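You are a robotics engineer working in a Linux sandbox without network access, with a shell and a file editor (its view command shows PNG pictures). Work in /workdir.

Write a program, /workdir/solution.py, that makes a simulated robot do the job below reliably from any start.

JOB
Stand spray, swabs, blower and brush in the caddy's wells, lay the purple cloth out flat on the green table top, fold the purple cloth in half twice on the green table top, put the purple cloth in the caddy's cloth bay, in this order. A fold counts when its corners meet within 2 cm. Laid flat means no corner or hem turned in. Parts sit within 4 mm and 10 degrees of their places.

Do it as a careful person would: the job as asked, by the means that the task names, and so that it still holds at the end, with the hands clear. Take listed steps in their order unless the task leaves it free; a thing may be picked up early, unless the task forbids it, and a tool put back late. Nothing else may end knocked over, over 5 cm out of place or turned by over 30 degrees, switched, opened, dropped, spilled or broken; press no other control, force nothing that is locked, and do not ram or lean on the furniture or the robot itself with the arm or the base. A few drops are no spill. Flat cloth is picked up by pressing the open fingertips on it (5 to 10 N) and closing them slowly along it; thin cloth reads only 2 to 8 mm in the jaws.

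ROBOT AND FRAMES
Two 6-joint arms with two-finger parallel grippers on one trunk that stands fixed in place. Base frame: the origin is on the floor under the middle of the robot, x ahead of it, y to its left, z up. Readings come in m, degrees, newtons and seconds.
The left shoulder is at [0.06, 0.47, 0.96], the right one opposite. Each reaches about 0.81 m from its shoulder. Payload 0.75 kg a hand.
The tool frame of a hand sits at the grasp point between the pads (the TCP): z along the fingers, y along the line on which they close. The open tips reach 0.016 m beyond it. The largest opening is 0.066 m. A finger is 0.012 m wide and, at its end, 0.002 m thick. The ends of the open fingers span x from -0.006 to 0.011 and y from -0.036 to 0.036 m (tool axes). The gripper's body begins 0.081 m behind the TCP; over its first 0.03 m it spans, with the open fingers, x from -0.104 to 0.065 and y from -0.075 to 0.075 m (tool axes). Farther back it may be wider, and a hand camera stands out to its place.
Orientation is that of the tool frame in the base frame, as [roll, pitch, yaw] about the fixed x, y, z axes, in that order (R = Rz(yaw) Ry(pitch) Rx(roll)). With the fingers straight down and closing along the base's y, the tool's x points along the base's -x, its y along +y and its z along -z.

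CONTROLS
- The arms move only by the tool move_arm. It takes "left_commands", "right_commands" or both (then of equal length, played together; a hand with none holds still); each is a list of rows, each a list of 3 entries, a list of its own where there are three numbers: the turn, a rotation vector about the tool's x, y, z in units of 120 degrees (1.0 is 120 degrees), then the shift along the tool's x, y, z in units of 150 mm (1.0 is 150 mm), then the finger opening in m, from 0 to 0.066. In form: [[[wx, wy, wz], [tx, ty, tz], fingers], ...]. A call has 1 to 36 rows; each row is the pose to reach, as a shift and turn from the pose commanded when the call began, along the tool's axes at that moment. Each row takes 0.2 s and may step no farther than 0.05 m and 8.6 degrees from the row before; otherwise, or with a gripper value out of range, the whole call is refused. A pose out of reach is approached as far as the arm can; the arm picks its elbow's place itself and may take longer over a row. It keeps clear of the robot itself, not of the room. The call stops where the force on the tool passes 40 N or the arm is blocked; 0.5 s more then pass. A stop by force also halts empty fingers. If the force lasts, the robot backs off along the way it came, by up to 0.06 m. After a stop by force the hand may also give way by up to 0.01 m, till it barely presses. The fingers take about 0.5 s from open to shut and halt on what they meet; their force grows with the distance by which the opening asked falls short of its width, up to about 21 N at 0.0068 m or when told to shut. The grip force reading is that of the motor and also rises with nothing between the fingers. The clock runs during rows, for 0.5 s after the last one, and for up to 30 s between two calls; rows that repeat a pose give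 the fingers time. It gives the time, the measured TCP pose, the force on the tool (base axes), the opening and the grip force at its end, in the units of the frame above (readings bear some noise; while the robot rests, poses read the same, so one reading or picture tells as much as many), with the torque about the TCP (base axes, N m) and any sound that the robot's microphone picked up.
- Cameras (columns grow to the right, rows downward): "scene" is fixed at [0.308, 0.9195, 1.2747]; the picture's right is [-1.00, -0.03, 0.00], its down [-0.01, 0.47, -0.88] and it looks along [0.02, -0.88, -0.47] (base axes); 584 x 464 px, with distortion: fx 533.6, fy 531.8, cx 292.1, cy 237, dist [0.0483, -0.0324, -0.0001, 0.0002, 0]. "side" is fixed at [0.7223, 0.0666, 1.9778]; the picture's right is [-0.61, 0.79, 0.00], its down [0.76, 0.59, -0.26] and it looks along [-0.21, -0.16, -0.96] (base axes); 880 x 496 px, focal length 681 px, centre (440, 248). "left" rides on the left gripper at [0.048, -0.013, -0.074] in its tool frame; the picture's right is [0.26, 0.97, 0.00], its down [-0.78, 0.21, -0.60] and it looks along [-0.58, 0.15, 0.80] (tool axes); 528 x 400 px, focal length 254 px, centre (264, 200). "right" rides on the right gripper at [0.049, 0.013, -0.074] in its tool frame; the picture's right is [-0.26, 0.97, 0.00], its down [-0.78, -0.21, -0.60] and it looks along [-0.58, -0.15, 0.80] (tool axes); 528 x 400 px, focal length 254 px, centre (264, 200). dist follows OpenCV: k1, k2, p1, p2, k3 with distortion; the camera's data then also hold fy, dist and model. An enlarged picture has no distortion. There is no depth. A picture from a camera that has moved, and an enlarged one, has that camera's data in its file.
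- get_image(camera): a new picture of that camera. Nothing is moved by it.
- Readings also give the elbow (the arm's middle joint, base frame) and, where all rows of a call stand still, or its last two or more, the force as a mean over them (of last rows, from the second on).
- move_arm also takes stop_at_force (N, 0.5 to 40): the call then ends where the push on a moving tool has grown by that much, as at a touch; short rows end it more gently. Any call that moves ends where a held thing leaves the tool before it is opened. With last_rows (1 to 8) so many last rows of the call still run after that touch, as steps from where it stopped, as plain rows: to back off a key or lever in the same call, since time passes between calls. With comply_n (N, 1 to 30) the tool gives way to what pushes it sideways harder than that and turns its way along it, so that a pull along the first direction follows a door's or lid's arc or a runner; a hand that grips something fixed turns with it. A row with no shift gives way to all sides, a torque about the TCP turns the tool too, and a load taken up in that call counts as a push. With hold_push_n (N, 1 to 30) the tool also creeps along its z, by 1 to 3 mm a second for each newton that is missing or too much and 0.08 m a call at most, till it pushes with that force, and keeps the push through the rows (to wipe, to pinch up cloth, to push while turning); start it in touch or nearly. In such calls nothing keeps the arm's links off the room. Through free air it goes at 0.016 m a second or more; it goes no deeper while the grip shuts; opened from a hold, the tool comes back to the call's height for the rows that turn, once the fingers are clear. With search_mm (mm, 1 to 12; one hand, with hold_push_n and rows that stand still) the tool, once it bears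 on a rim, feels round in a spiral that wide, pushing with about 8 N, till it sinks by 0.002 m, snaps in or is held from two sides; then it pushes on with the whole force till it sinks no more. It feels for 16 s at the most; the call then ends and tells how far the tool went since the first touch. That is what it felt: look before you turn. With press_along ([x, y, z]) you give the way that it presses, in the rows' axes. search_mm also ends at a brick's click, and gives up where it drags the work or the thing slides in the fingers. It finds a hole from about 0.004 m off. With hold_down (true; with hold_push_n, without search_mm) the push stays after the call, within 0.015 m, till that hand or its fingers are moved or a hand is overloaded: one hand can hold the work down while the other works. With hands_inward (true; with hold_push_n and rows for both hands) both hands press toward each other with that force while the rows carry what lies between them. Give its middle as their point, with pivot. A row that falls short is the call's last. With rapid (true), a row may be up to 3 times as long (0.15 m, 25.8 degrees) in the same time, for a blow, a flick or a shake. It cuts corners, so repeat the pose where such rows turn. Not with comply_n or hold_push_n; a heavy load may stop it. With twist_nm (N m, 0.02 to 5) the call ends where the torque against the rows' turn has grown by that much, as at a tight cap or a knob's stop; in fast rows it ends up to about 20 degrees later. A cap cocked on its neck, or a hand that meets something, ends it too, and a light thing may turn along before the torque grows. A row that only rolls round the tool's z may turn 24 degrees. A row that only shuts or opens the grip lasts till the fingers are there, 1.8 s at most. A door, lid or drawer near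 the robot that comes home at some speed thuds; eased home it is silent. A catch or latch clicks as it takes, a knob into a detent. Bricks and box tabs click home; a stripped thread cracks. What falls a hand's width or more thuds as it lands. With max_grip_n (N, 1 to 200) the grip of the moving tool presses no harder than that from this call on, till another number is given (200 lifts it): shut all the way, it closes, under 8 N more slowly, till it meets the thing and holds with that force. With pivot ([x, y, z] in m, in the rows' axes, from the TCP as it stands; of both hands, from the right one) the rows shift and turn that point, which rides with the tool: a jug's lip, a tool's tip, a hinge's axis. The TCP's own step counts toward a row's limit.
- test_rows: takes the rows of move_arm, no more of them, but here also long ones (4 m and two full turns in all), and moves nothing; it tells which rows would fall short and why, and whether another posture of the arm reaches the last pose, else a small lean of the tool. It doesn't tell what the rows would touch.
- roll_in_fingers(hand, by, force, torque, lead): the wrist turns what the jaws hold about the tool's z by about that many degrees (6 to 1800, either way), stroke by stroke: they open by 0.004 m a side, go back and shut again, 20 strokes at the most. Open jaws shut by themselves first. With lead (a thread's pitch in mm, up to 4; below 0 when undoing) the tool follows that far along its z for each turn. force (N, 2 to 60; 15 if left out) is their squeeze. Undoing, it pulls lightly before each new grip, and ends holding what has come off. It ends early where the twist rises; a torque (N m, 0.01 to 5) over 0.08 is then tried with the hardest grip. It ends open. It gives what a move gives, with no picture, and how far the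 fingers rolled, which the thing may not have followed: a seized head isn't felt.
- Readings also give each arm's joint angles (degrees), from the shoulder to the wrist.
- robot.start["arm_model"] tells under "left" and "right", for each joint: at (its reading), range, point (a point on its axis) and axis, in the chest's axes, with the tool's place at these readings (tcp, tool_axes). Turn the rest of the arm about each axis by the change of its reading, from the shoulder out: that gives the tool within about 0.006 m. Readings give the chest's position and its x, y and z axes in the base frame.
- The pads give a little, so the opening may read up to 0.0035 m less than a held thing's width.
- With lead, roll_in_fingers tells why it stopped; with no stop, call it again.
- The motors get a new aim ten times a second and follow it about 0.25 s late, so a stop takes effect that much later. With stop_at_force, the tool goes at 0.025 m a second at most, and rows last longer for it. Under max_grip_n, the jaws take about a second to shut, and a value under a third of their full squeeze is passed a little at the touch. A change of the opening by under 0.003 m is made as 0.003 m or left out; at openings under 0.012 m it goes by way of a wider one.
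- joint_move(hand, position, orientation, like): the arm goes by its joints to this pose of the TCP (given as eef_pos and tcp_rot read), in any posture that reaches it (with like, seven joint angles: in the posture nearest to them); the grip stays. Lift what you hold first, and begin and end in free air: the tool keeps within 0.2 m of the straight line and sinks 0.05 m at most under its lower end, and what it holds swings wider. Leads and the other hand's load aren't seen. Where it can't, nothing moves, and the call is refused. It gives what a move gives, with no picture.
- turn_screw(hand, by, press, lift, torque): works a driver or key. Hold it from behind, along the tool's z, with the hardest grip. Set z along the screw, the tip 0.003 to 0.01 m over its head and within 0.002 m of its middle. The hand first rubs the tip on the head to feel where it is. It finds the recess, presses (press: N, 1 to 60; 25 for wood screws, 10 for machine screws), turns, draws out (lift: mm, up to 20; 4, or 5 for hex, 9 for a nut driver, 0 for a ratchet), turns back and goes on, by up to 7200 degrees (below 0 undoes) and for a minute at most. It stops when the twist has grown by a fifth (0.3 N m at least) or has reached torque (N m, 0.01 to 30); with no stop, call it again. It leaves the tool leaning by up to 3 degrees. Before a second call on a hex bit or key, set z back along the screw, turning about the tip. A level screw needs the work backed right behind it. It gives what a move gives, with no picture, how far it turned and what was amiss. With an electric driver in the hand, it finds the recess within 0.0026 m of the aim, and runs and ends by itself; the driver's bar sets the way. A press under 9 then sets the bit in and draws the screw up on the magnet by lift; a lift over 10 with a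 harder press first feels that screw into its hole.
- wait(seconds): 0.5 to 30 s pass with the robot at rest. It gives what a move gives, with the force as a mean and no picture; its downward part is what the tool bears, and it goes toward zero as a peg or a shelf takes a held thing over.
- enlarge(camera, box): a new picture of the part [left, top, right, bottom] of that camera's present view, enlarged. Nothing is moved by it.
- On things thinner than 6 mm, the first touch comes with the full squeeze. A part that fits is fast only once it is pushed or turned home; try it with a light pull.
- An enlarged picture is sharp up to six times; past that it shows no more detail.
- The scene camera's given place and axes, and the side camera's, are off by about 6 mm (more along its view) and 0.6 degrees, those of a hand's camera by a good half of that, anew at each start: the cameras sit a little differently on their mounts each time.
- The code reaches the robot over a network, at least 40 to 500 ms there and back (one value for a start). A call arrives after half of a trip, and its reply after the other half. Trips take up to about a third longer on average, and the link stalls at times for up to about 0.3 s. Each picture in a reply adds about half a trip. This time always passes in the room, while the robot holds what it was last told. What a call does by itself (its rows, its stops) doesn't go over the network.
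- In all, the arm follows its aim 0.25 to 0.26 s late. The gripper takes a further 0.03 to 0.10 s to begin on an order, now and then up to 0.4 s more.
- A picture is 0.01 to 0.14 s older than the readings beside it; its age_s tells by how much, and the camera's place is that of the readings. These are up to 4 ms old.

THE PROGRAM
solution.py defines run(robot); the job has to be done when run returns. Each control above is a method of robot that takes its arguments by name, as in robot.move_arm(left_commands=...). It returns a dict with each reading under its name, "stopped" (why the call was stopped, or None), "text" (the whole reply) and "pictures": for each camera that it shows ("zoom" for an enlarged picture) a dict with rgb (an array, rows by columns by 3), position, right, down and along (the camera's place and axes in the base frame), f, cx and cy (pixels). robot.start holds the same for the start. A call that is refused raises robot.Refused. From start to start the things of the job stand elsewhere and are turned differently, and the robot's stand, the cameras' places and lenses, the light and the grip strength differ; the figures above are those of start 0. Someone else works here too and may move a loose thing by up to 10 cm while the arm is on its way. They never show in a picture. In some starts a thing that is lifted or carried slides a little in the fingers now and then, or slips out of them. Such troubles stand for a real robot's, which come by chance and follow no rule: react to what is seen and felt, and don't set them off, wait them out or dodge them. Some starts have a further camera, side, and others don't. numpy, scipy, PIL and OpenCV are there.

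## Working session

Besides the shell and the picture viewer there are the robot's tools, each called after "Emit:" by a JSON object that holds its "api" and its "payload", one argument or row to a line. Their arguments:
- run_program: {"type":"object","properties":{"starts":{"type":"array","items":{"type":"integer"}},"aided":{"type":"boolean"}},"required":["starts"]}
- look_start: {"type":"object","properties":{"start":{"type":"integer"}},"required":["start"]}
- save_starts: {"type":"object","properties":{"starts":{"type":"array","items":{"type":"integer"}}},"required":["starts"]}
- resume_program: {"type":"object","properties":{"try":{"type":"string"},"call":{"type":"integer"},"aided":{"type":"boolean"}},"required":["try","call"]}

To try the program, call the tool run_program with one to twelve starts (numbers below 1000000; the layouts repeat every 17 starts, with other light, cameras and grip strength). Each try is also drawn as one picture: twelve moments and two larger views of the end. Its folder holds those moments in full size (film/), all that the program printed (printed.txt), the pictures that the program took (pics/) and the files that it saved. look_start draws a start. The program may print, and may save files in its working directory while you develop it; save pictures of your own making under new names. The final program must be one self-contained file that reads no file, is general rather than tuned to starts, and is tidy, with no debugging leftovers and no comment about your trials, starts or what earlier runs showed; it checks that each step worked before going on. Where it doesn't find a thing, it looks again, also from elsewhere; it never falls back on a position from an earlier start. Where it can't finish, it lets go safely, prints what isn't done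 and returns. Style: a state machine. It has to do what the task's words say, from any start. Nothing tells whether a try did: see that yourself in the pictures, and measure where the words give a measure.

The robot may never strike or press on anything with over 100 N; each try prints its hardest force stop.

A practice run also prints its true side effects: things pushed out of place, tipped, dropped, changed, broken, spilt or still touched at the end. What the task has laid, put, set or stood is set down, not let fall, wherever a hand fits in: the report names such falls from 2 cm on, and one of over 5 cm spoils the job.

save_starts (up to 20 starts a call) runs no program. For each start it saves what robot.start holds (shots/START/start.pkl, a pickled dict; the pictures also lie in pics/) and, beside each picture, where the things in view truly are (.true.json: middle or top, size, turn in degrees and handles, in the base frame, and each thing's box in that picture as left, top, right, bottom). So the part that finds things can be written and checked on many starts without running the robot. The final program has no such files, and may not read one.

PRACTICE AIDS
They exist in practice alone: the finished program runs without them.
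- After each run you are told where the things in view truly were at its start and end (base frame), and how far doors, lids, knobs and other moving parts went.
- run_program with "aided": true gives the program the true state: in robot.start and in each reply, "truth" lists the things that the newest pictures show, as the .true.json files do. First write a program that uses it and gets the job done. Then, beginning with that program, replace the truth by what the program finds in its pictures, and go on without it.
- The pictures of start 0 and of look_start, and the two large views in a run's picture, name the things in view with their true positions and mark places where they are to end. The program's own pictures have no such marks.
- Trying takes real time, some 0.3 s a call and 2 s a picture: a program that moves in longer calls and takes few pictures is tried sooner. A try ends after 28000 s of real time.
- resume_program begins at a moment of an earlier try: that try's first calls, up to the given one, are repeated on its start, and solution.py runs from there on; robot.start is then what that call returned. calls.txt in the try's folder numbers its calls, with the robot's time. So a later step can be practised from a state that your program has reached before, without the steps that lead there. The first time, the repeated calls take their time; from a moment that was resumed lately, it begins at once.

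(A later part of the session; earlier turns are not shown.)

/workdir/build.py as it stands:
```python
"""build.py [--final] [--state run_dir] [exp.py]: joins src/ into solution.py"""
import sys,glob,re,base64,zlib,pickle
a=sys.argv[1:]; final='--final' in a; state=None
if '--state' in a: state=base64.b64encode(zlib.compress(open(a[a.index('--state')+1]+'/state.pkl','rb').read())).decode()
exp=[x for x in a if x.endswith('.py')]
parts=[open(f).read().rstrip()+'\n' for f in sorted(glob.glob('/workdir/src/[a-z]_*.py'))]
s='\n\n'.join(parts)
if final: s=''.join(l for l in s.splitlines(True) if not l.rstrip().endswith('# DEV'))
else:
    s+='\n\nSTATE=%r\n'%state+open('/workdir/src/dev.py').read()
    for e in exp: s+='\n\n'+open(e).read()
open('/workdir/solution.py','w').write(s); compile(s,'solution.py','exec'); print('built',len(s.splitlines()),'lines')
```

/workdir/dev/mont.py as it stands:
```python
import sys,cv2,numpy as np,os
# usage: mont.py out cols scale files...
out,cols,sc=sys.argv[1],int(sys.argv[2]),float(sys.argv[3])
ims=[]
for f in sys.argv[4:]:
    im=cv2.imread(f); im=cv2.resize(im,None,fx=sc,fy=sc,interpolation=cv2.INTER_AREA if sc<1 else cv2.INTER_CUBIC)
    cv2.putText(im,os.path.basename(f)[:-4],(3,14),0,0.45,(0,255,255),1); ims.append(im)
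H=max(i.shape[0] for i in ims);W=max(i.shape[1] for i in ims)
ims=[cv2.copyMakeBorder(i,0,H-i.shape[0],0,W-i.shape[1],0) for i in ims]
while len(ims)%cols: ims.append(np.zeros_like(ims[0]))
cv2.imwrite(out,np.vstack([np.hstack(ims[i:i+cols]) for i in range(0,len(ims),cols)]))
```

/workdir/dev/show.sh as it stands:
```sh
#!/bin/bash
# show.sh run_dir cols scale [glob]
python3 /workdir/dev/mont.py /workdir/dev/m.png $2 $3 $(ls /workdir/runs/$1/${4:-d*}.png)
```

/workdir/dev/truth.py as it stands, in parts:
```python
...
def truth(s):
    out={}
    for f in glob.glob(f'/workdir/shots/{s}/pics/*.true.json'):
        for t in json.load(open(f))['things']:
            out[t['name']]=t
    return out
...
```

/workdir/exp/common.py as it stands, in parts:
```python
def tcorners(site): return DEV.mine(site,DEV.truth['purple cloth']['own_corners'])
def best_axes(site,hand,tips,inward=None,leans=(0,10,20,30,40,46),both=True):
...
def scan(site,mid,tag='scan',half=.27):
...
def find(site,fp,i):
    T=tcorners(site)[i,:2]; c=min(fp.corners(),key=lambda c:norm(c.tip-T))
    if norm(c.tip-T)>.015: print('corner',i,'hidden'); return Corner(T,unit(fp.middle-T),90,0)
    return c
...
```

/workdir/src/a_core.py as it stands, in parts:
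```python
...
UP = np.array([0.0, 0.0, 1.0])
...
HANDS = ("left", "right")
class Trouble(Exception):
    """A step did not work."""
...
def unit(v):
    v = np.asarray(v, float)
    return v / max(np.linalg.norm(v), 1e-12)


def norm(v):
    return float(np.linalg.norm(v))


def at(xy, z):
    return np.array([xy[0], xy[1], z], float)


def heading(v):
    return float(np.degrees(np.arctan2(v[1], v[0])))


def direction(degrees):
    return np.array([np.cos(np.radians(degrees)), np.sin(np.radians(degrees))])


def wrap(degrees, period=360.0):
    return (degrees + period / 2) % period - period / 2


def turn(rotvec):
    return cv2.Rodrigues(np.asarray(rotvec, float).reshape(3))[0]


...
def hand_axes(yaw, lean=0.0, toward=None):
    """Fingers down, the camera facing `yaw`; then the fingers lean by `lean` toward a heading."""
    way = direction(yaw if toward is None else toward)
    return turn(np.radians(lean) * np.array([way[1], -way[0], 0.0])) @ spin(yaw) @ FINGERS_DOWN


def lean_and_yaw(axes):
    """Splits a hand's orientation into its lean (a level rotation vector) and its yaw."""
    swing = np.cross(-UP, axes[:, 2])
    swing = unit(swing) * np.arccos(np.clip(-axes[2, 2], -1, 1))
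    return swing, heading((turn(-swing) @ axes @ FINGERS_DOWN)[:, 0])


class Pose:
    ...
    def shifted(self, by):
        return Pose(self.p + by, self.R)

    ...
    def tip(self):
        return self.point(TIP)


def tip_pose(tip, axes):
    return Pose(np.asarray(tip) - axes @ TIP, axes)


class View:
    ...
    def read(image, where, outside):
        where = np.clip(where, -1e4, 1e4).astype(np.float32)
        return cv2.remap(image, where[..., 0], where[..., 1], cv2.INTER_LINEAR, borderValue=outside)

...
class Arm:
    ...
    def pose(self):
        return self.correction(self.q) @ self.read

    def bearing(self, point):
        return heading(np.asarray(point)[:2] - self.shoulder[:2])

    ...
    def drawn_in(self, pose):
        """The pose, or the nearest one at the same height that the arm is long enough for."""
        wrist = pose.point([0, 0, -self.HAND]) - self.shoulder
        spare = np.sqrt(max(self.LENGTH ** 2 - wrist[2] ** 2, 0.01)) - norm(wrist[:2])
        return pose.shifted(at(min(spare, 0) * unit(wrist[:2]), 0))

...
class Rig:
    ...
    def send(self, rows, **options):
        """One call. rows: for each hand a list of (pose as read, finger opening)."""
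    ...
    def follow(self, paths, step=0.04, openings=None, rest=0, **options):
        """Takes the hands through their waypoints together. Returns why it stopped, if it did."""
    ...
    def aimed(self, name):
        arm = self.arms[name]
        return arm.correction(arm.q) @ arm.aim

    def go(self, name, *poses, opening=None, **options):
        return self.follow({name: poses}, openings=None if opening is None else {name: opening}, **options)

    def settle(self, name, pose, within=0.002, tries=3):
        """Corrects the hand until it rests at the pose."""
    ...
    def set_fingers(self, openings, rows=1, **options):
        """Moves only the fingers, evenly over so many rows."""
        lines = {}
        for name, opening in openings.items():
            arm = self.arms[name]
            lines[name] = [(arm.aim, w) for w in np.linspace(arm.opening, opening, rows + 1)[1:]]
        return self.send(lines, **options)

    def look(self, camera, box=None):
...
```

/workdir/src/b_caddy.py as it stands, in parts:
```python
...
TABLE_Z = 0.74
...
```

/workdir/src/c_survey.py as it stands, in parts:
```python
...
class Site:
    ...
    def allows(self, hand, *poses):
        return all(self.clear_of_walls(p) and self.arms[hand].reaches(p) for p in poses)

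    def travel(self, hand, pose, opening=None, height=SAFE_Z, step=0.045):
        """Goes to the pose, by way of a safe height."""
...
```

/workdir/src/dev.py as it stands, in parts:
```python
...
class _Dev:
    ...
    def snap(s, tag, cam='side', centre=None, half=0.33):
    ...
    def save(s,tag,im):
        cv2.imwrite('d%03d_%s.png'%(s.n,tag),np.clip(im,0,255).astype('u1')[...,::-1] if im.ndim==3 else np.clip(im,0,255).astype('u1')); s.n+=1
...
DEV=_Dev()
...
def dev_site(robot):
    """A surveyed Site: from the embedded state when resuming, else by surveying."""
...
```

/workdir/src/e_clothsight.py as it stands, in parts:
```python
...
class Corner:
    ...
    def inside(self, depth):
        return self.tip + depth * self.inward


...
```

```bash
cd /workdir && dev/show.sh 011_start3 4 0.9 && head -20 runs/011_start3/printed.txt | cut -c1-420
```

```text
scan area 0.41 True open 0.4 [[0.597, -0.147, 0.749], [0.528, -0.192, 0.741], [0.376, -0.437, 0.748], [0.66, -0.319, 0.748]]
     3 [ 0.665 -0.319] q0.53 a94 b1.2 c0.3 r4.1 u0.018 d5.0
     None [ 0.542 -0.147] q0.24 a102 b0.9 c0.4 r2.4 u0.095 d46.8
     2 [ 0.379 -0.435] q0.00 a34 b4.6 c0.4 r1.5 u0.076 d3.2
   | time_s: 98.7 ; right_eef_pos: [0.5886, -0.1531, 0.8071] ; right_ft_force: [-12.3, -8.7, 0.5] ; right_gripper_width: 0.0247 ; right_finger_force: 0.1 ; right joints allow a turn about the tool's z of: [150.0, -190.0]
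   | time_s: 99.9 ; right_eef_pos: [0.5901, -0.1526, 0.7684] ; right_ft_force: [-2.5, -0.2, 2.9] ; right_gripper_width: 0.0247 ; right_finger_force: 0.1 ; right joints allow a turn about the tool's z of: [150.0, -200.0]
   | time_s: 100.8 ; right_eef_pos: [0.5857, -0.1542, 0.7573] ; right_ft_force: [5.5, 3.4, 0.6] ; right_gripper_width: 0.0247 ; right_finger_force: 0.0 ; right joints allow a turn about the tool's z of: [150.0, -200.0]
   | time_s: 101.6 ; right_eef_pos: [0.585, -0.1548, 0.7572] ; right_ft_force: [0.5, 0.1, -2.1] ; right_gripper_width: 0.0249 ; right_finger_force: 0.3 ; right joints allow a turn about the tool's z of: [150.0, -200.0]
   | time_s: 102.4 ; right_eef_pos: [0.5835, -0.1542, 0.7571] ; right_ft_force: [10.1, 6.4, -3.6] ; right_gripper_width: 0.0247 ; right_finger_force: 0.0 ; right joints allow a turn about the tool's z of: [150.0, -200.0]
   | time_s: 104.0 ; right_eef_pos: [0.5868, -0.1519, 0.7579] ; right_ft_force: [1.4, 0.8, 2.4] ; right_mean force: [3.8, 2.69, -0.52] ; right_gripper_width: 0.0247 ; right_finger_force: 0.0 ; right joints allow a turn about the tool's z of: [150.0, -200.0]
   | time_s: 106.9 ; right_eef_pos: [0.588, -0.154, 0.757] ; right_ft_force: [4.6, 1.4, 10.6] ; right_mean force: [-3.78, -2.64, 10.29] ; right_gripper_width: 0.0019 ; right_finger_force: 18.3 ; right joints allow a turn about the tool's z of: [150.0, -200.0]
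   | time_s: 107.9 ; right_eef_pos: [0.5831, -0.1561, 0.767] ; right_ft_force: [1.6, 1.9, -5.2] ; right_gripper_width: 0.0017 ; right_finger_force: 17.8 ; right joints allow a turn about the tool's z of: [150.0, -200.0]
pinch right off [ 2.  1. -5.] [ 3. -1. -6.] [-3. -3.  4.] 0.0017 17.8 None
   | time_s: 109.1 ; right_eef_pos: [0.5829, -0.1554, 0.8171] ; right_ft_force: [2.5, 1.0, -3.7] ; right_gripper_width: 0.0017 ; right_finger_force: 18.3 ; right joints allow a turn about the tool's z of: [150.0, -190.0]
  snap 3 up [[0.592, -0.155, 0.812], [0.531, -0.194, 0.741], [0.379, -0.44, 0.748], [0.663, -0.321, 0.748]] 0.39 0.816 {}
   | time_s: 110.3 ; right_eef_pos: [0.5885, -0.151, 0.7926] ; right_ft_force: [-0.4, -0.8, 1.6] ; right_gripper_width: 0.0017 ; right_finger_force: 18.2 ; right joints allow a turn about the tool's z of: [150.0, -200.0]
   | time_s: 111.3 ; right_eef_pos: [0.5883, -0.1503, 0.7902] ; right_ft_force: [2.2, 1.3, 2.5] ; right_mean force: [0.8, 0.29, 2.16] ; right_gripper_width: 0.0298 ; right_finger_force: 0.1 ; right joints allow a turn about the tool's z of: [150.0, -200.0]
   | time_s: 113.8 ; right_eef_pos: [0.6434, -0.3103, 0.8282] ; right_ft_force: [1.7, 0.8, 3.0] ; right_gripper_width: 0.0249 ; right_finger_force: 0.0 ; right joints allow a turn about the tool's z of: [140.0, -200.0]
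   | time_s: 114.9 ; right_eef_pos: [0.644, -0.3085, 0.7868] ; right_ft_force: [-1.0, -0.3, 2.0] ; right_gripper_width: 0.0249 ; right_finger_force: 0.1 ; right joints allow a turn about the tool's z of: [140.0, -200.0]
   | time_s: 115.7 ; right_eef_pos: [0.6395, -0.3115, 0.7633] ; right_ft_force: [-0.3, -0.5, 2.8] ; right_gripper_width: 0.0249 ; right_finger_force: 0.0 ; right joints allow a turn about the tool's z of: [140.0, -200.0]
```

View /workdir/dev/m.png

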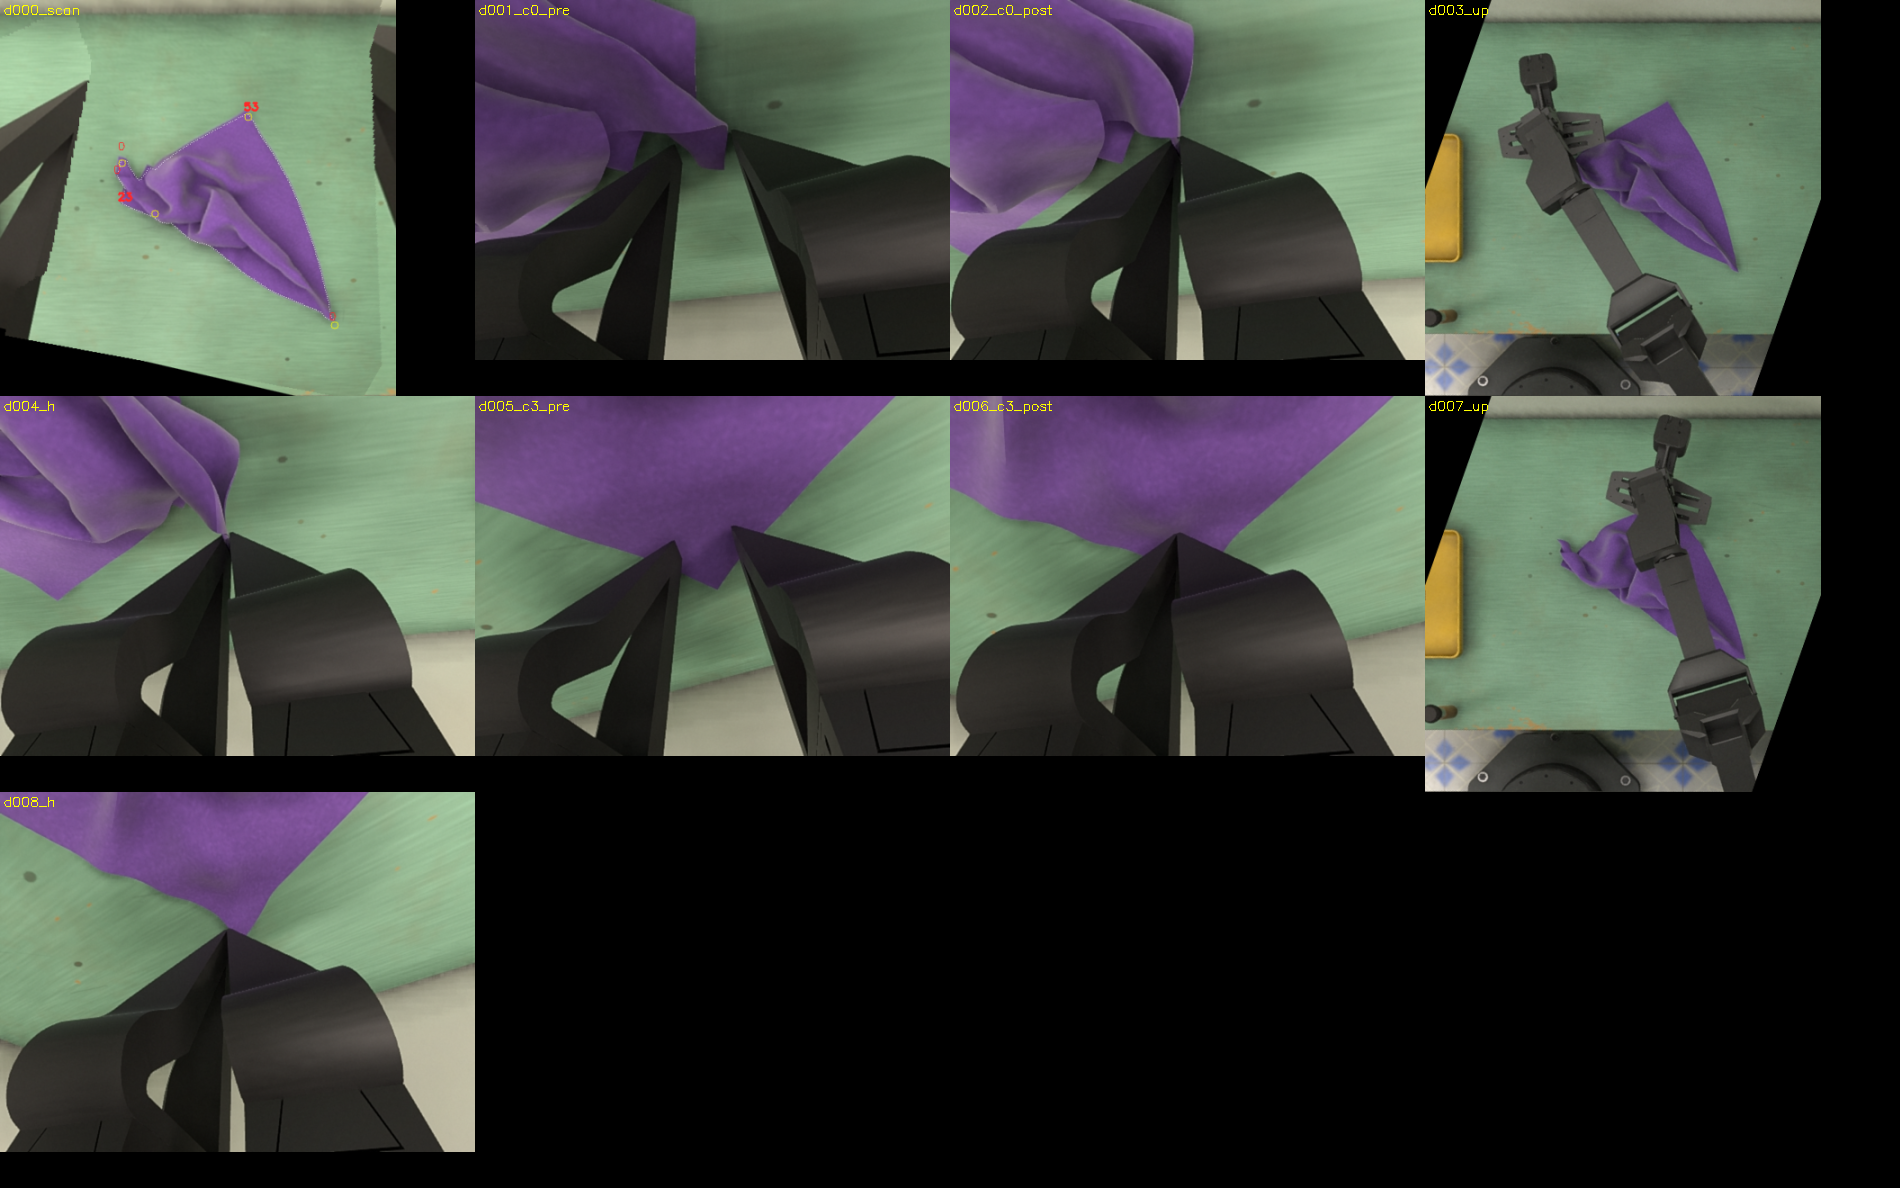

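```bash
cd /workdir && cat > exp/e5.py <<'E'
def tilt(arm): return np.degrees(np.arcsin(arm.pose.R[2,1]))
def trial(site,hand,xy,R,w,push,rows,hold,prow=5,tag=None):
    rig=site.rig; arm=site.arms[hand]; T=lambda:rig.reply['time_s']
    above=tip_pose(at(xy,TABLE_Z+.035),R); site.travel(hand,above,opening=w,height=TABLE_Z+.05); arm.aim=arm.read
    low=tip_pose(at(xy,TABLE_Z+.008),R); rig.go(hand,low,step=.02); rig.settle(hand,low,tries=1); a=tilt(arm); t0=T()
    r=rig.send({hand:[(arm.aim,w)]*prow},hold_push_n=push,press_along=(-UP@arm.aim.R).tolist()); b=tilt(arm); t1=T(); f1=arm.force; z1=arm.pose.tip[2]-TABLE_Z; tq=r[hand+'_ft_torque']
    if tag: DEV.save(tag+'_pre',rig.look(hand).rgb[60:260,130:400])
    r=rig.set_fingers({hand:0},rows=rows,**(dict(hold_push_n=push,press_along=(-UP@arm.aim.R).tolist()) if hold else {})); t2=T(); c=tilt(arm); w2,s2,f2=arm.width,arm.squeeze,arm.force
    rig.go(hand,rig.aimed(hand).shifted(UP*.04),step=.02); arm.aim=arm.read; w3,s3=arm.width,arm.squeeze
    if tag: DEV.save(tag+'_post',rig.look(hand).rgb[60:260,130:400])
    print(tag,'w%.0f p%d r%d h%d'%(w*1e3,push,rows,hold),'tilt %.1f %.1f %.1f'%(a,b,c),'t %.1f %.1f'%(t1-t0,t2-t1),'f',f1,f2,'tq',tq,'z %.1f'%(z1*1e3),'w %.1f %.1f sq %.0f %.0f'%(w2*1e3,w3*1e3,s2,s3),'dz %.0f'%((arm.pose.tip[2]-TABLE_Z)*1e3),'HELD' if w3>.001 else 'empty')
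    rig.go(hand,tip_pose(at(xy,TABLE_Z-.003),R),step=.02); rig.set_fingers({hand:w},rows=2); arm.aim=arm.read; rig.go(hand,above,step=.03)
def run(robot):
    site=dev_site(robot); rig=site.rig
    DEV.snap('s'); T=tcorners(site)
    inward=direction(heading(T[2,:2]-T[3,:2])-45); 
    for k,(w,push,rows,hold,roll) in enumerate([(.025,10,2,0,0),(.025,10,2,1,0),(.025,6,2,0,0),(.025,10,1,0,0),(.025,10,4,0,0),(.025,10,2,0,2),(.025,10,2,0,-2),(.035,10,3,0,0),(.018,10,1,0,0),(.025,15,2,0,0)]):
        DEV.truth.update({t['name']:t for t in robot.enlarge(camera='side',box=[0,0,880,496]).get('truth',[])}); T=tcorners(site)
        g=T[3,:2]+.04*inward; R=best_axes(site,'right',[g],heading(inward)); R=R@turn([np.radians(roll),0,0])
        trial(site,'right',g,R,w,push,rows,hold,prow=7,tag='t%d'%k)
    DEV.snap('e')
E
python3 build.py --state runs/007_start3 exp/common.py exp/e5.py
```

```text
built 1022 lines
```

Emit:
{"api": "resume_program", "payload": {
  "try": "010_start3",
  "call": 59,
  "aided": true
}}

```text
start 3: the program ran to its end; ended at 234 s after 121 calls; force stops 0; side effects: none; picture: runs/012_start3/film.png
truly, at the start (base frame, m): blue spray bottle middle [0.345, 0.308, 0.79], turned 56.0 degrees; white swab pot middle [0.314, 0.147, 0.777], turned -174.0 degrees; red dust blower middle [0.334, 0.236, 0.794], turned -68.0 degrees; dusting brush middle [0.306, 0.041, 0.793], turned -149.0 degrees; purple cloth middle [0.588, -0.215, 0.753], its own corners [[0.579, -0.1, 0.75], [0.541, -0.179, 0.741], [0.562, -0.341, 0.741], [0.681, -0.206, 0.741]], 24% lying open; green table top top [0.536, -0.108, 0.74], turned 90.0 degrees; caddy's cloth bay top [0.5, 0.126, 0.744], turned -90.0 degrees; yellow cleaning caddy middle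 [0.5, 0.19, 0.753], turned -90.0 degrees
truly, at the end (base frame, m): blue spray bottle middle [0.345, 0.308, 0.79], turned 56.0 degrees; white swab pot middle [0.314, 0.147, 0.777], turned -174.0 degrees; red dust blower middle [0.334, 0.236, 0.794], turned -68.0 degrees; dusting brush middle [0.306, 0.041, 0.793], turned -149.0 degrees; purple cloth middle [0.564, -0.272, 0.748], its own corners [[0.604, -0.15, 0.743], [0.531, -0.194, 0.741], [0.51, -0.472, 0.744], [0.739, -0.264, 0.744]], 50% lying open; green table top top [0.536, -0.108, 0.74], turned 90.0 degrees; caddy's cloth bay top [0.5, 0.126, 0.744], turned -90.0 degrees; yellow cleaning caddy middle [0.5, 0.19, 0.753], turned -90.0 degrees
  snap 0 s [[0.6, -0.149, 0.749], [0.531, -0.194, 0.741], [0.379, -0.44, 0.748], [0.663, -0.321, 0.748]] 0.4 0.786 {}
t0 w25 p10 r2 h0 tilt 0.3 0.7 0.8 t 2.0 6.3 f [-11.3  -2.7  12.5] [-9.6 -2.8 11.7] tq [-0.11, 0.15, -0.04] z 2.4 w 1.1 0.8 sq 1 0 dz 11 empty
t1 w25 p10 r2 h1 tilt -0.0 0.7 0.8 t 2.0 1.7 f [-4.7 -0.8 12.2] [ 0.8  0.3 11.3] tq [-0.07, 0.32, -0.05] z 3.6 w 0.0 0.0 sq 24 24 dz 14 empty
t2 w25 p6 r2 h0 tilt 0.1 0.4 0.7 t 1.9 1.9 f [-10.9  -2.6   9.9] [-4.6 -1.2  8.4] tq [0.01, 0.28, -0.05] z 3.7 w 0.0 0.0 sq 24 24 dz 16 empty
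t3 w25 p10 r1 h0 tilt 0.5 0.8 0.9 t 2.0 5.8 f [-11.1  -3.   12.3] [-4.8 -0.9 12.7] tq [-0.05, 0.31, -0.08] z 3.5 w 8.4 1.7 sq 11 31 dz 14 HELD
t4 w25 p10 r4 h0 tilt 0.4 0.7 1.0 t 2.0 1.7 f [-10.1  -4.3  11.1] [1.1 1.4 9.3] tq [-0.1, 0.29, -0.12] z 4.8 w 1.7 1.7 sq 31 31 dz 16 HELD
t5 w25 p10 r2 h0 tilt -2.0 -1.1 -1.0 t 1.9 2.2 f [-8.7 -3.8 11. ] [3.7 2.1 8.9] tq [0.09, 0.21, -0.03] z 4.9 w 0.0 0.0 sq 24 24 dz 14 empty
t6 w25 p10 r2 h0 tilt 2.1 1.2 0.8 t 2.0 6.2 f [-10.3  -3.9  13.3] [ 2.9  2.8 12. ] tq [0.11, 0.15, -0.02] z 4.5 w 0.9 0.6 sq 2 0 dz 11 empty
t7 w35 p10 r3 h0 tilt -0.9 -1.4 -1.9 t 2.0 11.1 f [-11.3  -4.   12. ] [-4.1 -2.6  8.2] tq [-0.15, 0.26, -0.1] z 4.8 w 2.3 2.1 sq 5 5 dz 15 HELD
t8 w18 p10 r1 h0 tilt 0.6 1.2 1.5 t 2.0 1.5 f [-9.7 -3.5 10.8] [-0.4  1.   9.2] tq [-0.11, 0.25, -0.11] z 6.2 w 1.7 1.7 sq 31 31 dz 15 HELD
t9 w25 p15 r2 h0 tilt 0.1 0.8 1.6 t 2.0 1.9 f [-5.  -1.6 14.5] [ 5.8  2.4 12.2] tq [-0.14, 0.2, -0.2] z 6.9 w 0.0 0.0 sq 24 24 dz 7 empty
  snap 21 e [[0.604, -0.15, 0.743], [0.531, -0.194, 0.741], [0.51, -0.472, 0.744], [0.739, -0.264, 0.744]] 0.5 0.781 {}
```

```bash
cd /workdir && dev/show.sh 012_start3 6 1.0 'd*_t*.png'; cat runs/012_start3/printed.txt | cut -c1-260
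```

```text
  snap 0 s [[0.6, -0.149, 0.749], [0.531, -0.194, 0.741], [0.379, -0.44, 0.748], [0.663, -0.321, 0.748]] 0.4 0.786 {}
t0 w25 p10 r2 h0 tilt 0.3 0.7 0.8 t 2.0 6.3 f [-11.3  -2.7  12.5] [-9.6 -2.8 11.7] tq [-0.11, 0.15, -0.04] z 2.4 w 1.1 0.8 sq 1 0 dz 11 empty
t1 w25 p10 r2 h1 tilt -0.0 0.7 0.8 t 2.0 1.7 f [-4.7 -0.8 12.2] [ 0.8  0.3 11.3] tq [-0.07, 0.32, -0.05] z 3.6 w 0.0 0.0 sq 24 24 dz 14 empty
t2 w25 p6 r2 h0 tilt 0.1 0.4 0.7 t 1.9 1.9 f [-10.9  -2.6   9.9] [-4.6 -1.2  8.4] tq [0.01, 0.28, -0.05] z 3.7 w 0.0 0.0 sq 24 24 dz 16 empty
t3 w25 p10 r1 h0 tilt 0.5 0.8 0.9 t 2.0 5.8 f [-11.1  -3.   12.3] [-4.8 -0.9 12.7] tq [-0.05, 0.31, -0.08] z 3.5 w 8.4 1.7 sq 11 31 dz 14 HELD
t4 w25 p10 r4 h0 tilt 0.4 0.7 1.0 t 2.0 1.7 f [-10.1  -4.3  11.1] [1.1 1.4 9.3] tq [-0.1, 0.29, -0.12] z 4.8 w 1.7 1.7 sq 31 31 dz 16 HELD
t5 w25 p10 r2 h0 tilt -2.0 -1.1 -1.0 t 1.9 2.2 f [-8.7 -3.8 11. ] [3.7 2.1 8.9] tq [0.09, 0.21, -0.03] z 4.9 w 0.0 0.0 sq 24 24 dz 14 empty
t6 w25 p10 r2 h0 tilt 2.1 1.2 0.8 t 2.0 6.2 f [-10.3  -3.9  13.3] [ 2.9  2.8 12. ] tq [0.11, 0.15, -0.02] z 4.5 w 0.9 0.6 sq 2 0 dz 11 empty
t7 w35 p10 r3 h0 tilt -0.9 -1.4 -1.9 t 2.0 11.1 f [-11.3  -4.   12. ] [-4.1 -2.6  8.2] tq [-0.15, 0.26, -0.1] z 4.8 w 2.3 2.1 sq 5 5 dz 15 HELD
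t8 w18 p10 r1 h0 tilt 0.6 1.2 1.5 t 2.0 1.5 f [-9.7 -3.5 10.8] [-0.4  1.   9.2] tq [-0.11, 0.25, -0.11] z 6.2 w 1.7 1.7 sq 31 31 dz 15 HELD
t9 w25 p15 r2 h0 tilt 0.1 0.8 1.6 t 2.0 1.9 f [-5.  -1.6 14.5] [ 5.8  2.4 12.2] tq [-0.14, 0.2, -0.2] z 6.9 w 0.0 0.0 sq 24 24 dz 7 empty
  snap 21 e [[0.604, -0.15, 0.743], [0.531, -0.194, 0.741], [0.51, -0.472, 0.744], [0.739, -0.264, 0.744]] 0.5 0.781 {}ls: cannot access '/workdir/runs/012_start3/d*_t*.png.png': No such file or directory
Traceback (most recent call last):
  File "/workdir/dev/mont.py", line 8, in <module>
    H=max(i.shape[0] for i in ims);W=max(i.shape[1] for i in ims)
ValueError: max() iterable argument is empty
```

View /workdir/dev/m.png

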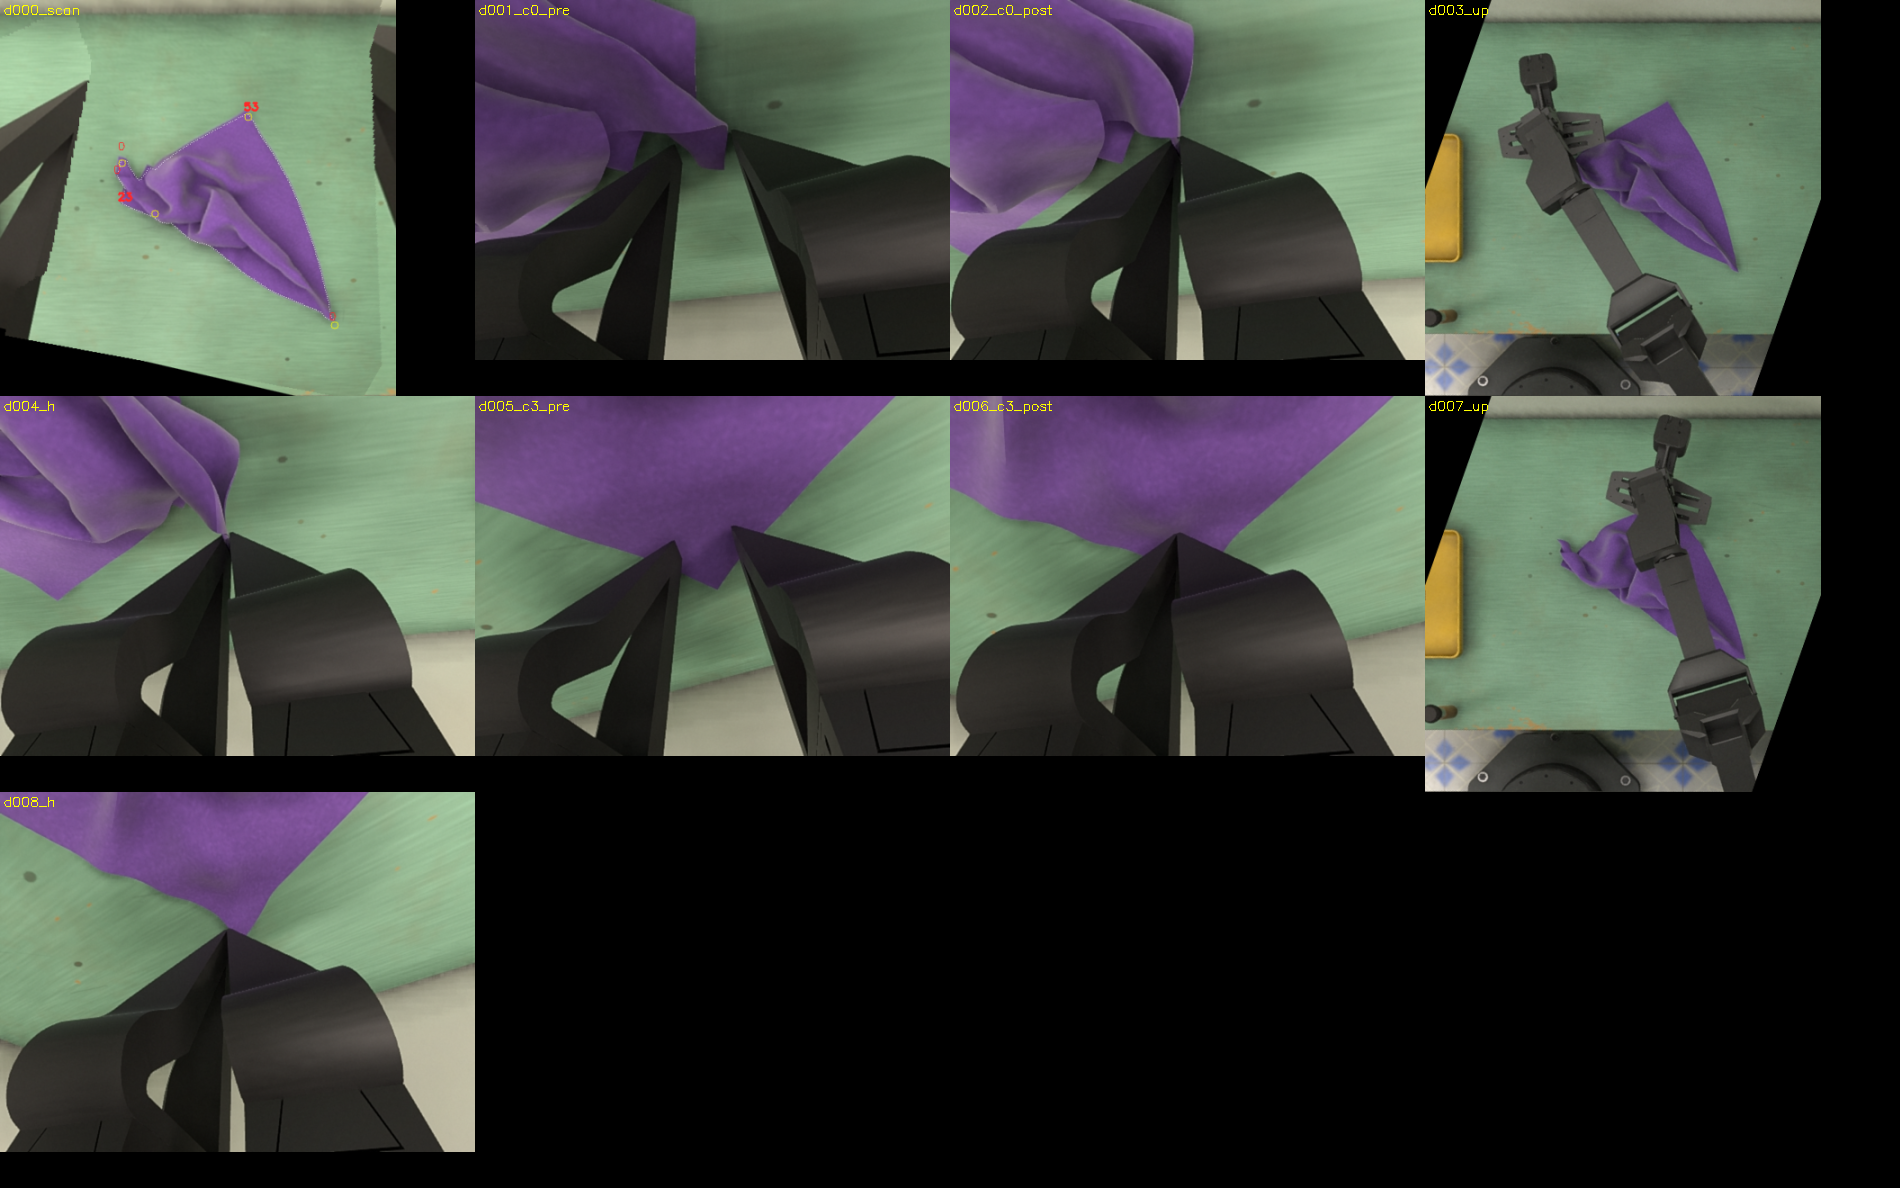

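```bash
cd /workdir && dev/show.sh 012_start3 6 0.9 'd*_t*'
```

```text
(no output)
```

View /workdir/dev/m.png

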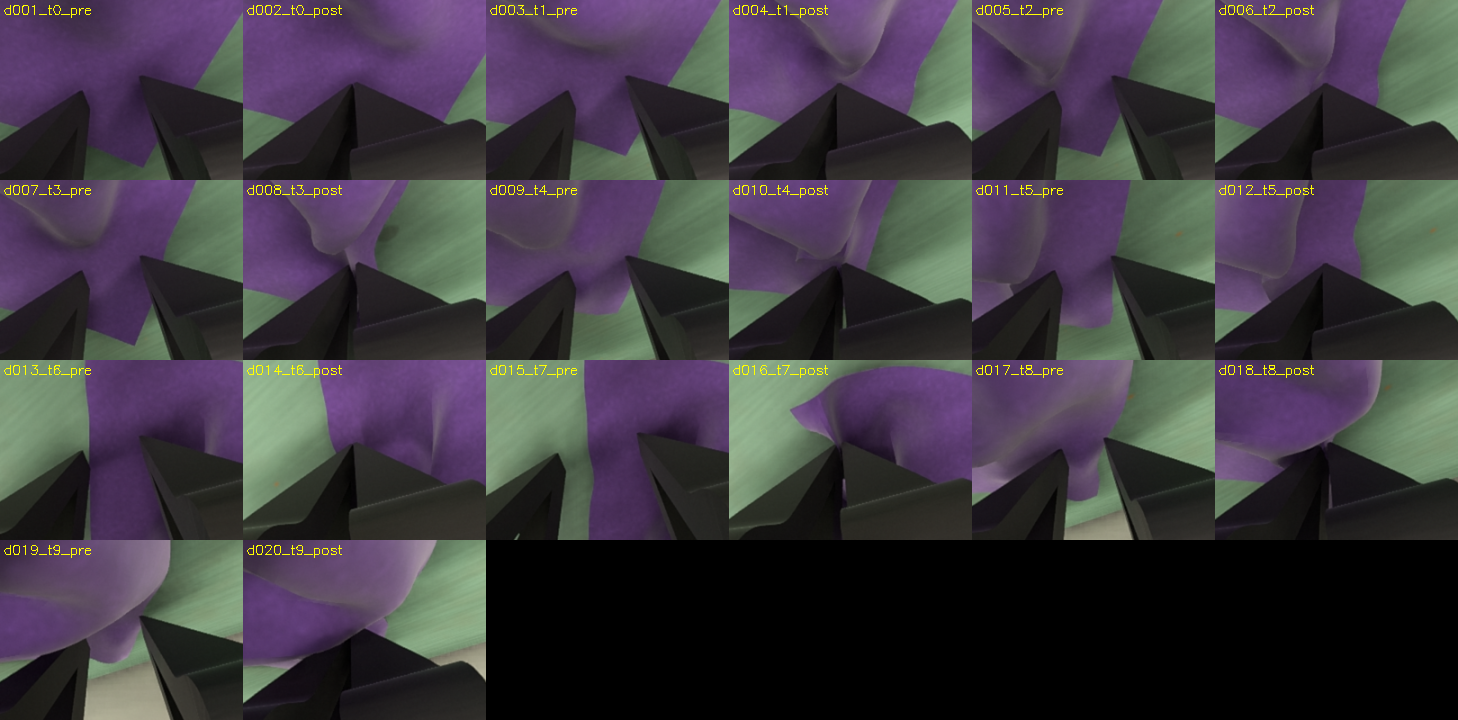

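```bash
cd /workdir && python3 - <<'E'
s=open('exp/e5.py').read()
s=s[:s.index('def run')]
s=s.replace("rig.go(hand,tip_pose(at(xy,TABLE_Z-.003),R),step=.02); rig.set_fingers({hand:w},rows=2); arm.aim=arm.read; rig.go(hand,above,step=.03)",
 "rig.go(hand,tip_pose(at(xy,TABLE_Z+.006),R),step=.02); rig.set_fingers({hand:w},rows=1); arm.aim=arm.read; rig.go(hand,above,step=.03); return w3>.001")
s=s.replace('[60:260,130:400]','[20:260,80:440]')
open('exp/e5lib.py','w').write(s)
open('exp/e5.py','w').write('''def run(robot):
    site=dev_site(robot); rig=site.rig
    DEV.snap('s'); T=tcorners(site)
    inward=direction(heading(T[2,:2]-T[3,:2])-45); e=unit(T[2,:2]-T[3,:2]); n=np.array([e[1],-e[0]])
    for k,(g,yaw,w,push,rows,hold,roll) in enumerate([(T[3,:2]+.13*e+.022*n,heading(n),.045,8,3,1,0),(T[3,:2]+.045*inward,heading(inward),.045,8,3,1,0),(T[3,:2]+.2*e+.015*n,heading(n),.045,8,3,1,0)]):
        R=best_axes(site,'right',[g],yaw); R=R@turn([np.radians(roll),0,0])
        trial(site,'right',g,R,w,push,rows,hold,prow=7,tag='t%d'%k)
    DEV.snap('e')
''')
E
python3 build.py --state runs/007_start3 exp/common.py exp/e5lib.py exp/e5.py
```

```text
built 1023 lines
```

Emit:
{"api": "resume_program", "payload": {
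  "try": "010_start3",
  "call": 59,
  "aided": true
}}

```text
start 3: the program ran to its end; ended at 135 s after 34 calls; force stops 0; side effects: none; picture: runs/013_start3/film.png
truly, at the start (base frame, m): blue spray bottle middle [0.345, 0.308, 0.79], turned 56.0 degrees; white swab pot middle [0.314, 0.147, 0.777], turned -174.0 degrees; red dust blower middle [0.334, 0.236, 0.794], turned -68.0 degrees; dusting brush middle [0.306, 0.041, 0.793], turned -149.0 degrees; purple cloth middle [0.588, -0.215, 0.753], its own corners [[0.579, -0.1, 0.75], [0.541, -0.179, 0.741], [0.562, -0.341, 0.741], [0.681, -0.206, 0.741]], 24% lying open; green table top top [0.536, -0.108, 0.74], turned 90.0 degrees; caddy's cloth bay top [0.5, 0.126, 0.744], turned -90.0 degrees; yellow cleaning caddy middle [0.5, 0.19, 0.753], turned -90.0 degrees
truly, at the end (base frame, m): blue spray bottle middle [0.345, 0.308, 0.79], turned 56.0 degrees; white swab pot middle [0.314, 0.147, 0.777], turned -174.0 degrees; red dust blower middle [0.334, 0.236, 0.794], turned -68.0 degrees; dusting brush middle [0.306, 0.041, 0.793], turned -149.0 degrees; purple cloth middle [0.527, -0.285, 0.749], its own corners [[0.602, -0.15, 0.746], [0.531, -0.194, 0.741], [0.425, -0.457, 0.744], [0.666, -0.345, 0.748]], 40% lying open; green table top top [0.536, -0.108, 0.74], turned 90.0 degrees; caddy's cloth bay top [0.5, 0.126, 0.744], turned -90.0 degrees; yellow cleaning caddy middle [0.5, 0.19, 0.753], turned -90.0 degrees
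  snap 0 s [[0.6, -0.149, 0.749], [0.531, -0.194, 0.741], [0.379, -0.44, 0.748], [0.663, -0.321, 0.748]] 0.4 0.786 {}
t0 w45 p8 r3 h1 tilt 0.2 0.5 0.7 t 2.0 6.9 f [-5.5 -0.5 11.1] [-2.7 -0.1 10.1] tq [-0.04, 0.09, -0.01] z 2.1 w 4.4 1.5 sq 4 32 dz 23 HELD
t1 w45 p8 r3 h1 tilt -0.2 0.4 0.7 t 2.0 2.9 f [-11.9  -4.8  11.4] [-3.2 -1.  11.1] tq [-0.08, 0.24, -0.05] z 2.4 w 1.7 1.9 sq 31 32 dz 13 HELD
t2 w45 p8 r3 h1 tilt 0.2 0.1 0.4 t 2.0 2.1 f [-4.8 -0.2 10.6] [-5.5  0.2 10.2] tq [-0.05, -0.03, -0.03] z 2.1 w 1.7 1.7 sq 31 30 dz 27 HELD
  snap 7 e [[0.602, -0.15, 0.746], [0.531, -0.194, 0.741], [0.425, -0.457, 0.744], [0.666, -0.345, 0.748]] 0.4 0.783 {}
```

```bash
cd /workdir && dev/show.sh 013_start3 4 0.8
```

```text
(no output)
```

View /workdir/dev/m.png

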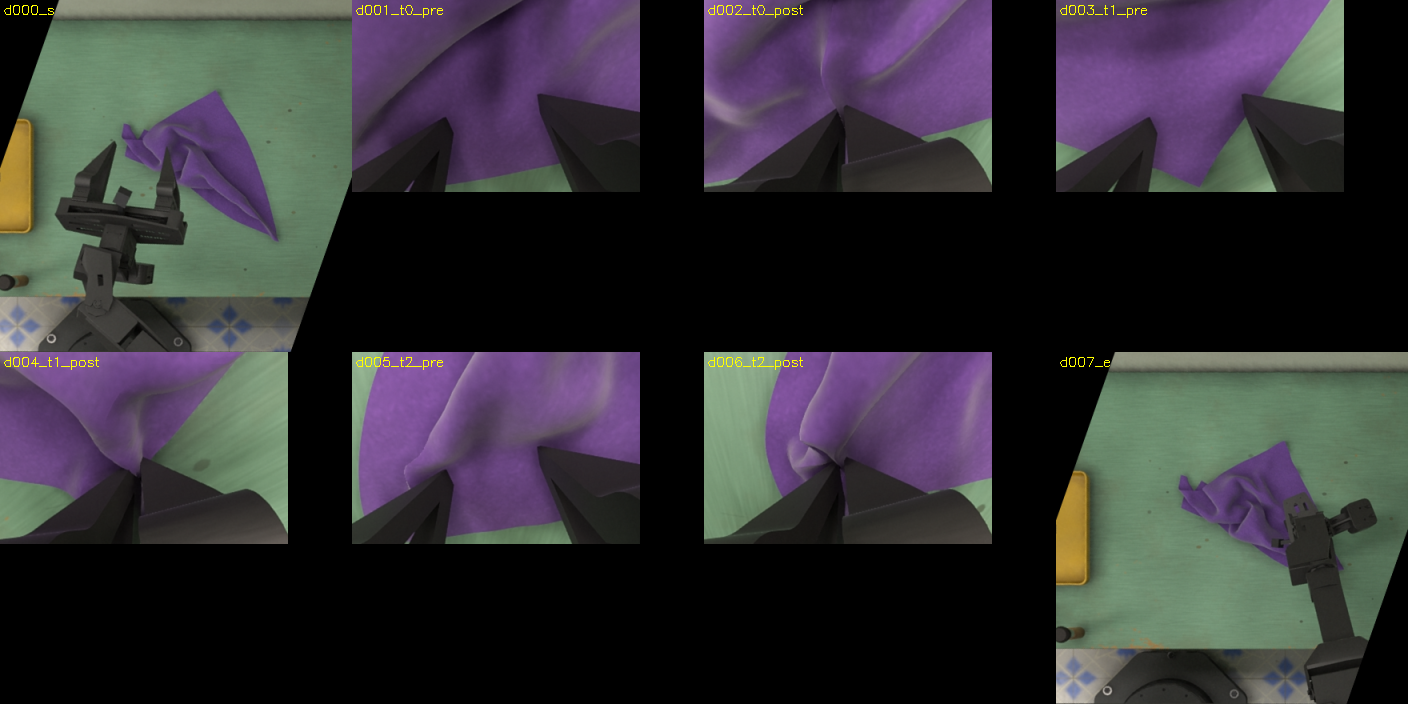

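```bash
cd /workdir
cat > exp/two.py <<'E'
W=.04; DEPTH=.036
def upright(site,hand,tip,yaw,least=0):
    arm=site.arms[hand]
    for lean in range(least,95,5):
        pose=tip_pose(tip,hand_axes(yaw,lean,arm.bearing(tip)))
        if site.allows(hand,pose): return pose
    print('no lean',hand,tip,yaw); return arm.drawn_in(tip_pose(tip,hand_axes(yaw,80,arm.bearing(tip))))
def grab(site,hand,c,tag=None,flip=True,w=W,depth=DEPTH):
    rig=site.rig; arm=site.arms[hand]; g=c.inside(depth); R=best_axes(site,hand,[g],heading(c.inward),both=flip)
    for k in range(3):
        site.travel(hand,tip_pose(at(g,TABLE_Z+.05),R),opening=w,height=TABLE_Z+.13); arm.aim=arm.read
        low=tip_pose(at(g,TABLE_Z+.008),R); rig.go(hand,low,step=.02); rig.settle(hand,low,tries=1)
        o=dict(hold_push_n=8,press_along=(-UP@arm.aim.R).tolist())
        rig.send({hand:[(arm.aim,w)]*6},**o); a=np.degrees(np.arcsin(arm.pose.R[2,1]))
        if tag: DEV.save(tag+'_pre',rig.look(hand).rgb)
        rig.set_fingers({hand:0},rows=3,**o)
        rig.go(hand,rig.aimed(hand).shifted(UP*.04),step=.02); arm.aim=arm.read
        print('grab',hand,g.round(3),'yaw %.0f lean %.0f tilt %.1f'%(lean_and_yaw(R)[1],np.degrees(norm(lean_and_yaw(R)[0])),a),arm.width,arm.squeeze,'z %.3f'%(arm.pose.tip[2]-TABLE_Z))
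        if arm.width>.0012: return wrap(lean_and_yaw(R)[1]-heading(c.inward))
        rig.set_fingers({hand:w})
    raise Trouble('no grab')
def release(site,hands,w=W,press=True):
    rig=site.rig
    for h in hands:
        arm=site.arms[h]
        if press:
            o=dict(hold_push_n=3,press_along=(-UP@arm.aim.R).tolist())
            rig.send({h:[(arm.aim,0)]*4},**o); rig.set_fingers({h:w},rows=3)
        else: rig.set_fingers({h:w*.6})
    rig.follow({h:[site.arms[h].drawn_in(rig.aimed(h).shifted(UP*.09))] for h in hands},step=.025)
    for h in hands: site.arms[h].aim=site.arms[h].read
def both(site,marks,yaws,step=.03):
    """marks: (left tip, right tip) list"""
    paths={h:[upright(site,h,np.array(m[i],float),yaws[i]) for m in marks] for i,h in enumerate(HANDS)}
    print('leans',[[int(np.degrees(norm(lean_and_yaw(p.R)[0]))+.5) for p in paths[h]] for h in HANDS],site.rig.follow(paths,step=step),[a.width for a in site.arms.values()])
def line(x,y,span,h): return (np.array([x,y,TABLE_Z+h]),np.array([x,y-span,TABLE_Z+h]))
def both_snap(tag): DEV.snap(tag); DEV.snap(tag,'scene')
E
cat > exp/e6.py <<'E'
def run(robot):
    site=dev_site(robot); rig=site.rig; near=site.table.low[0]+.01; yl=-.09
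    fp=scan(site,np.array([.58,-.22]))
    c=find(site,fp,0); c.inward=unit(fp.middle-c.tip); f=grab(site,'right',c,depth=.025,tag='a')
    e=np.array([near+.07,yl-.02]); R=hand_axes(-45+f)
    here=site.arms['right'].pose.tip
    rig.go('right',upright(site,'right',at(here[:2]+[-.02,.03],TABLE_Z+.04),lean_and_yaw(site.arms['right'].pose.R)[1]),tip_pose(at(e,TABLE_Z+.03),R),tip_pose(at(e,TABLE_Z+.006),R),step=.03)
    release(site,['right'])
    fp=scan(site,np.array([.5,-.2]))
E
python3 build.py --state runs/007_start3 exp/common.py exp/two.py exp/e6.py
```

```text
built 1049 lines
```

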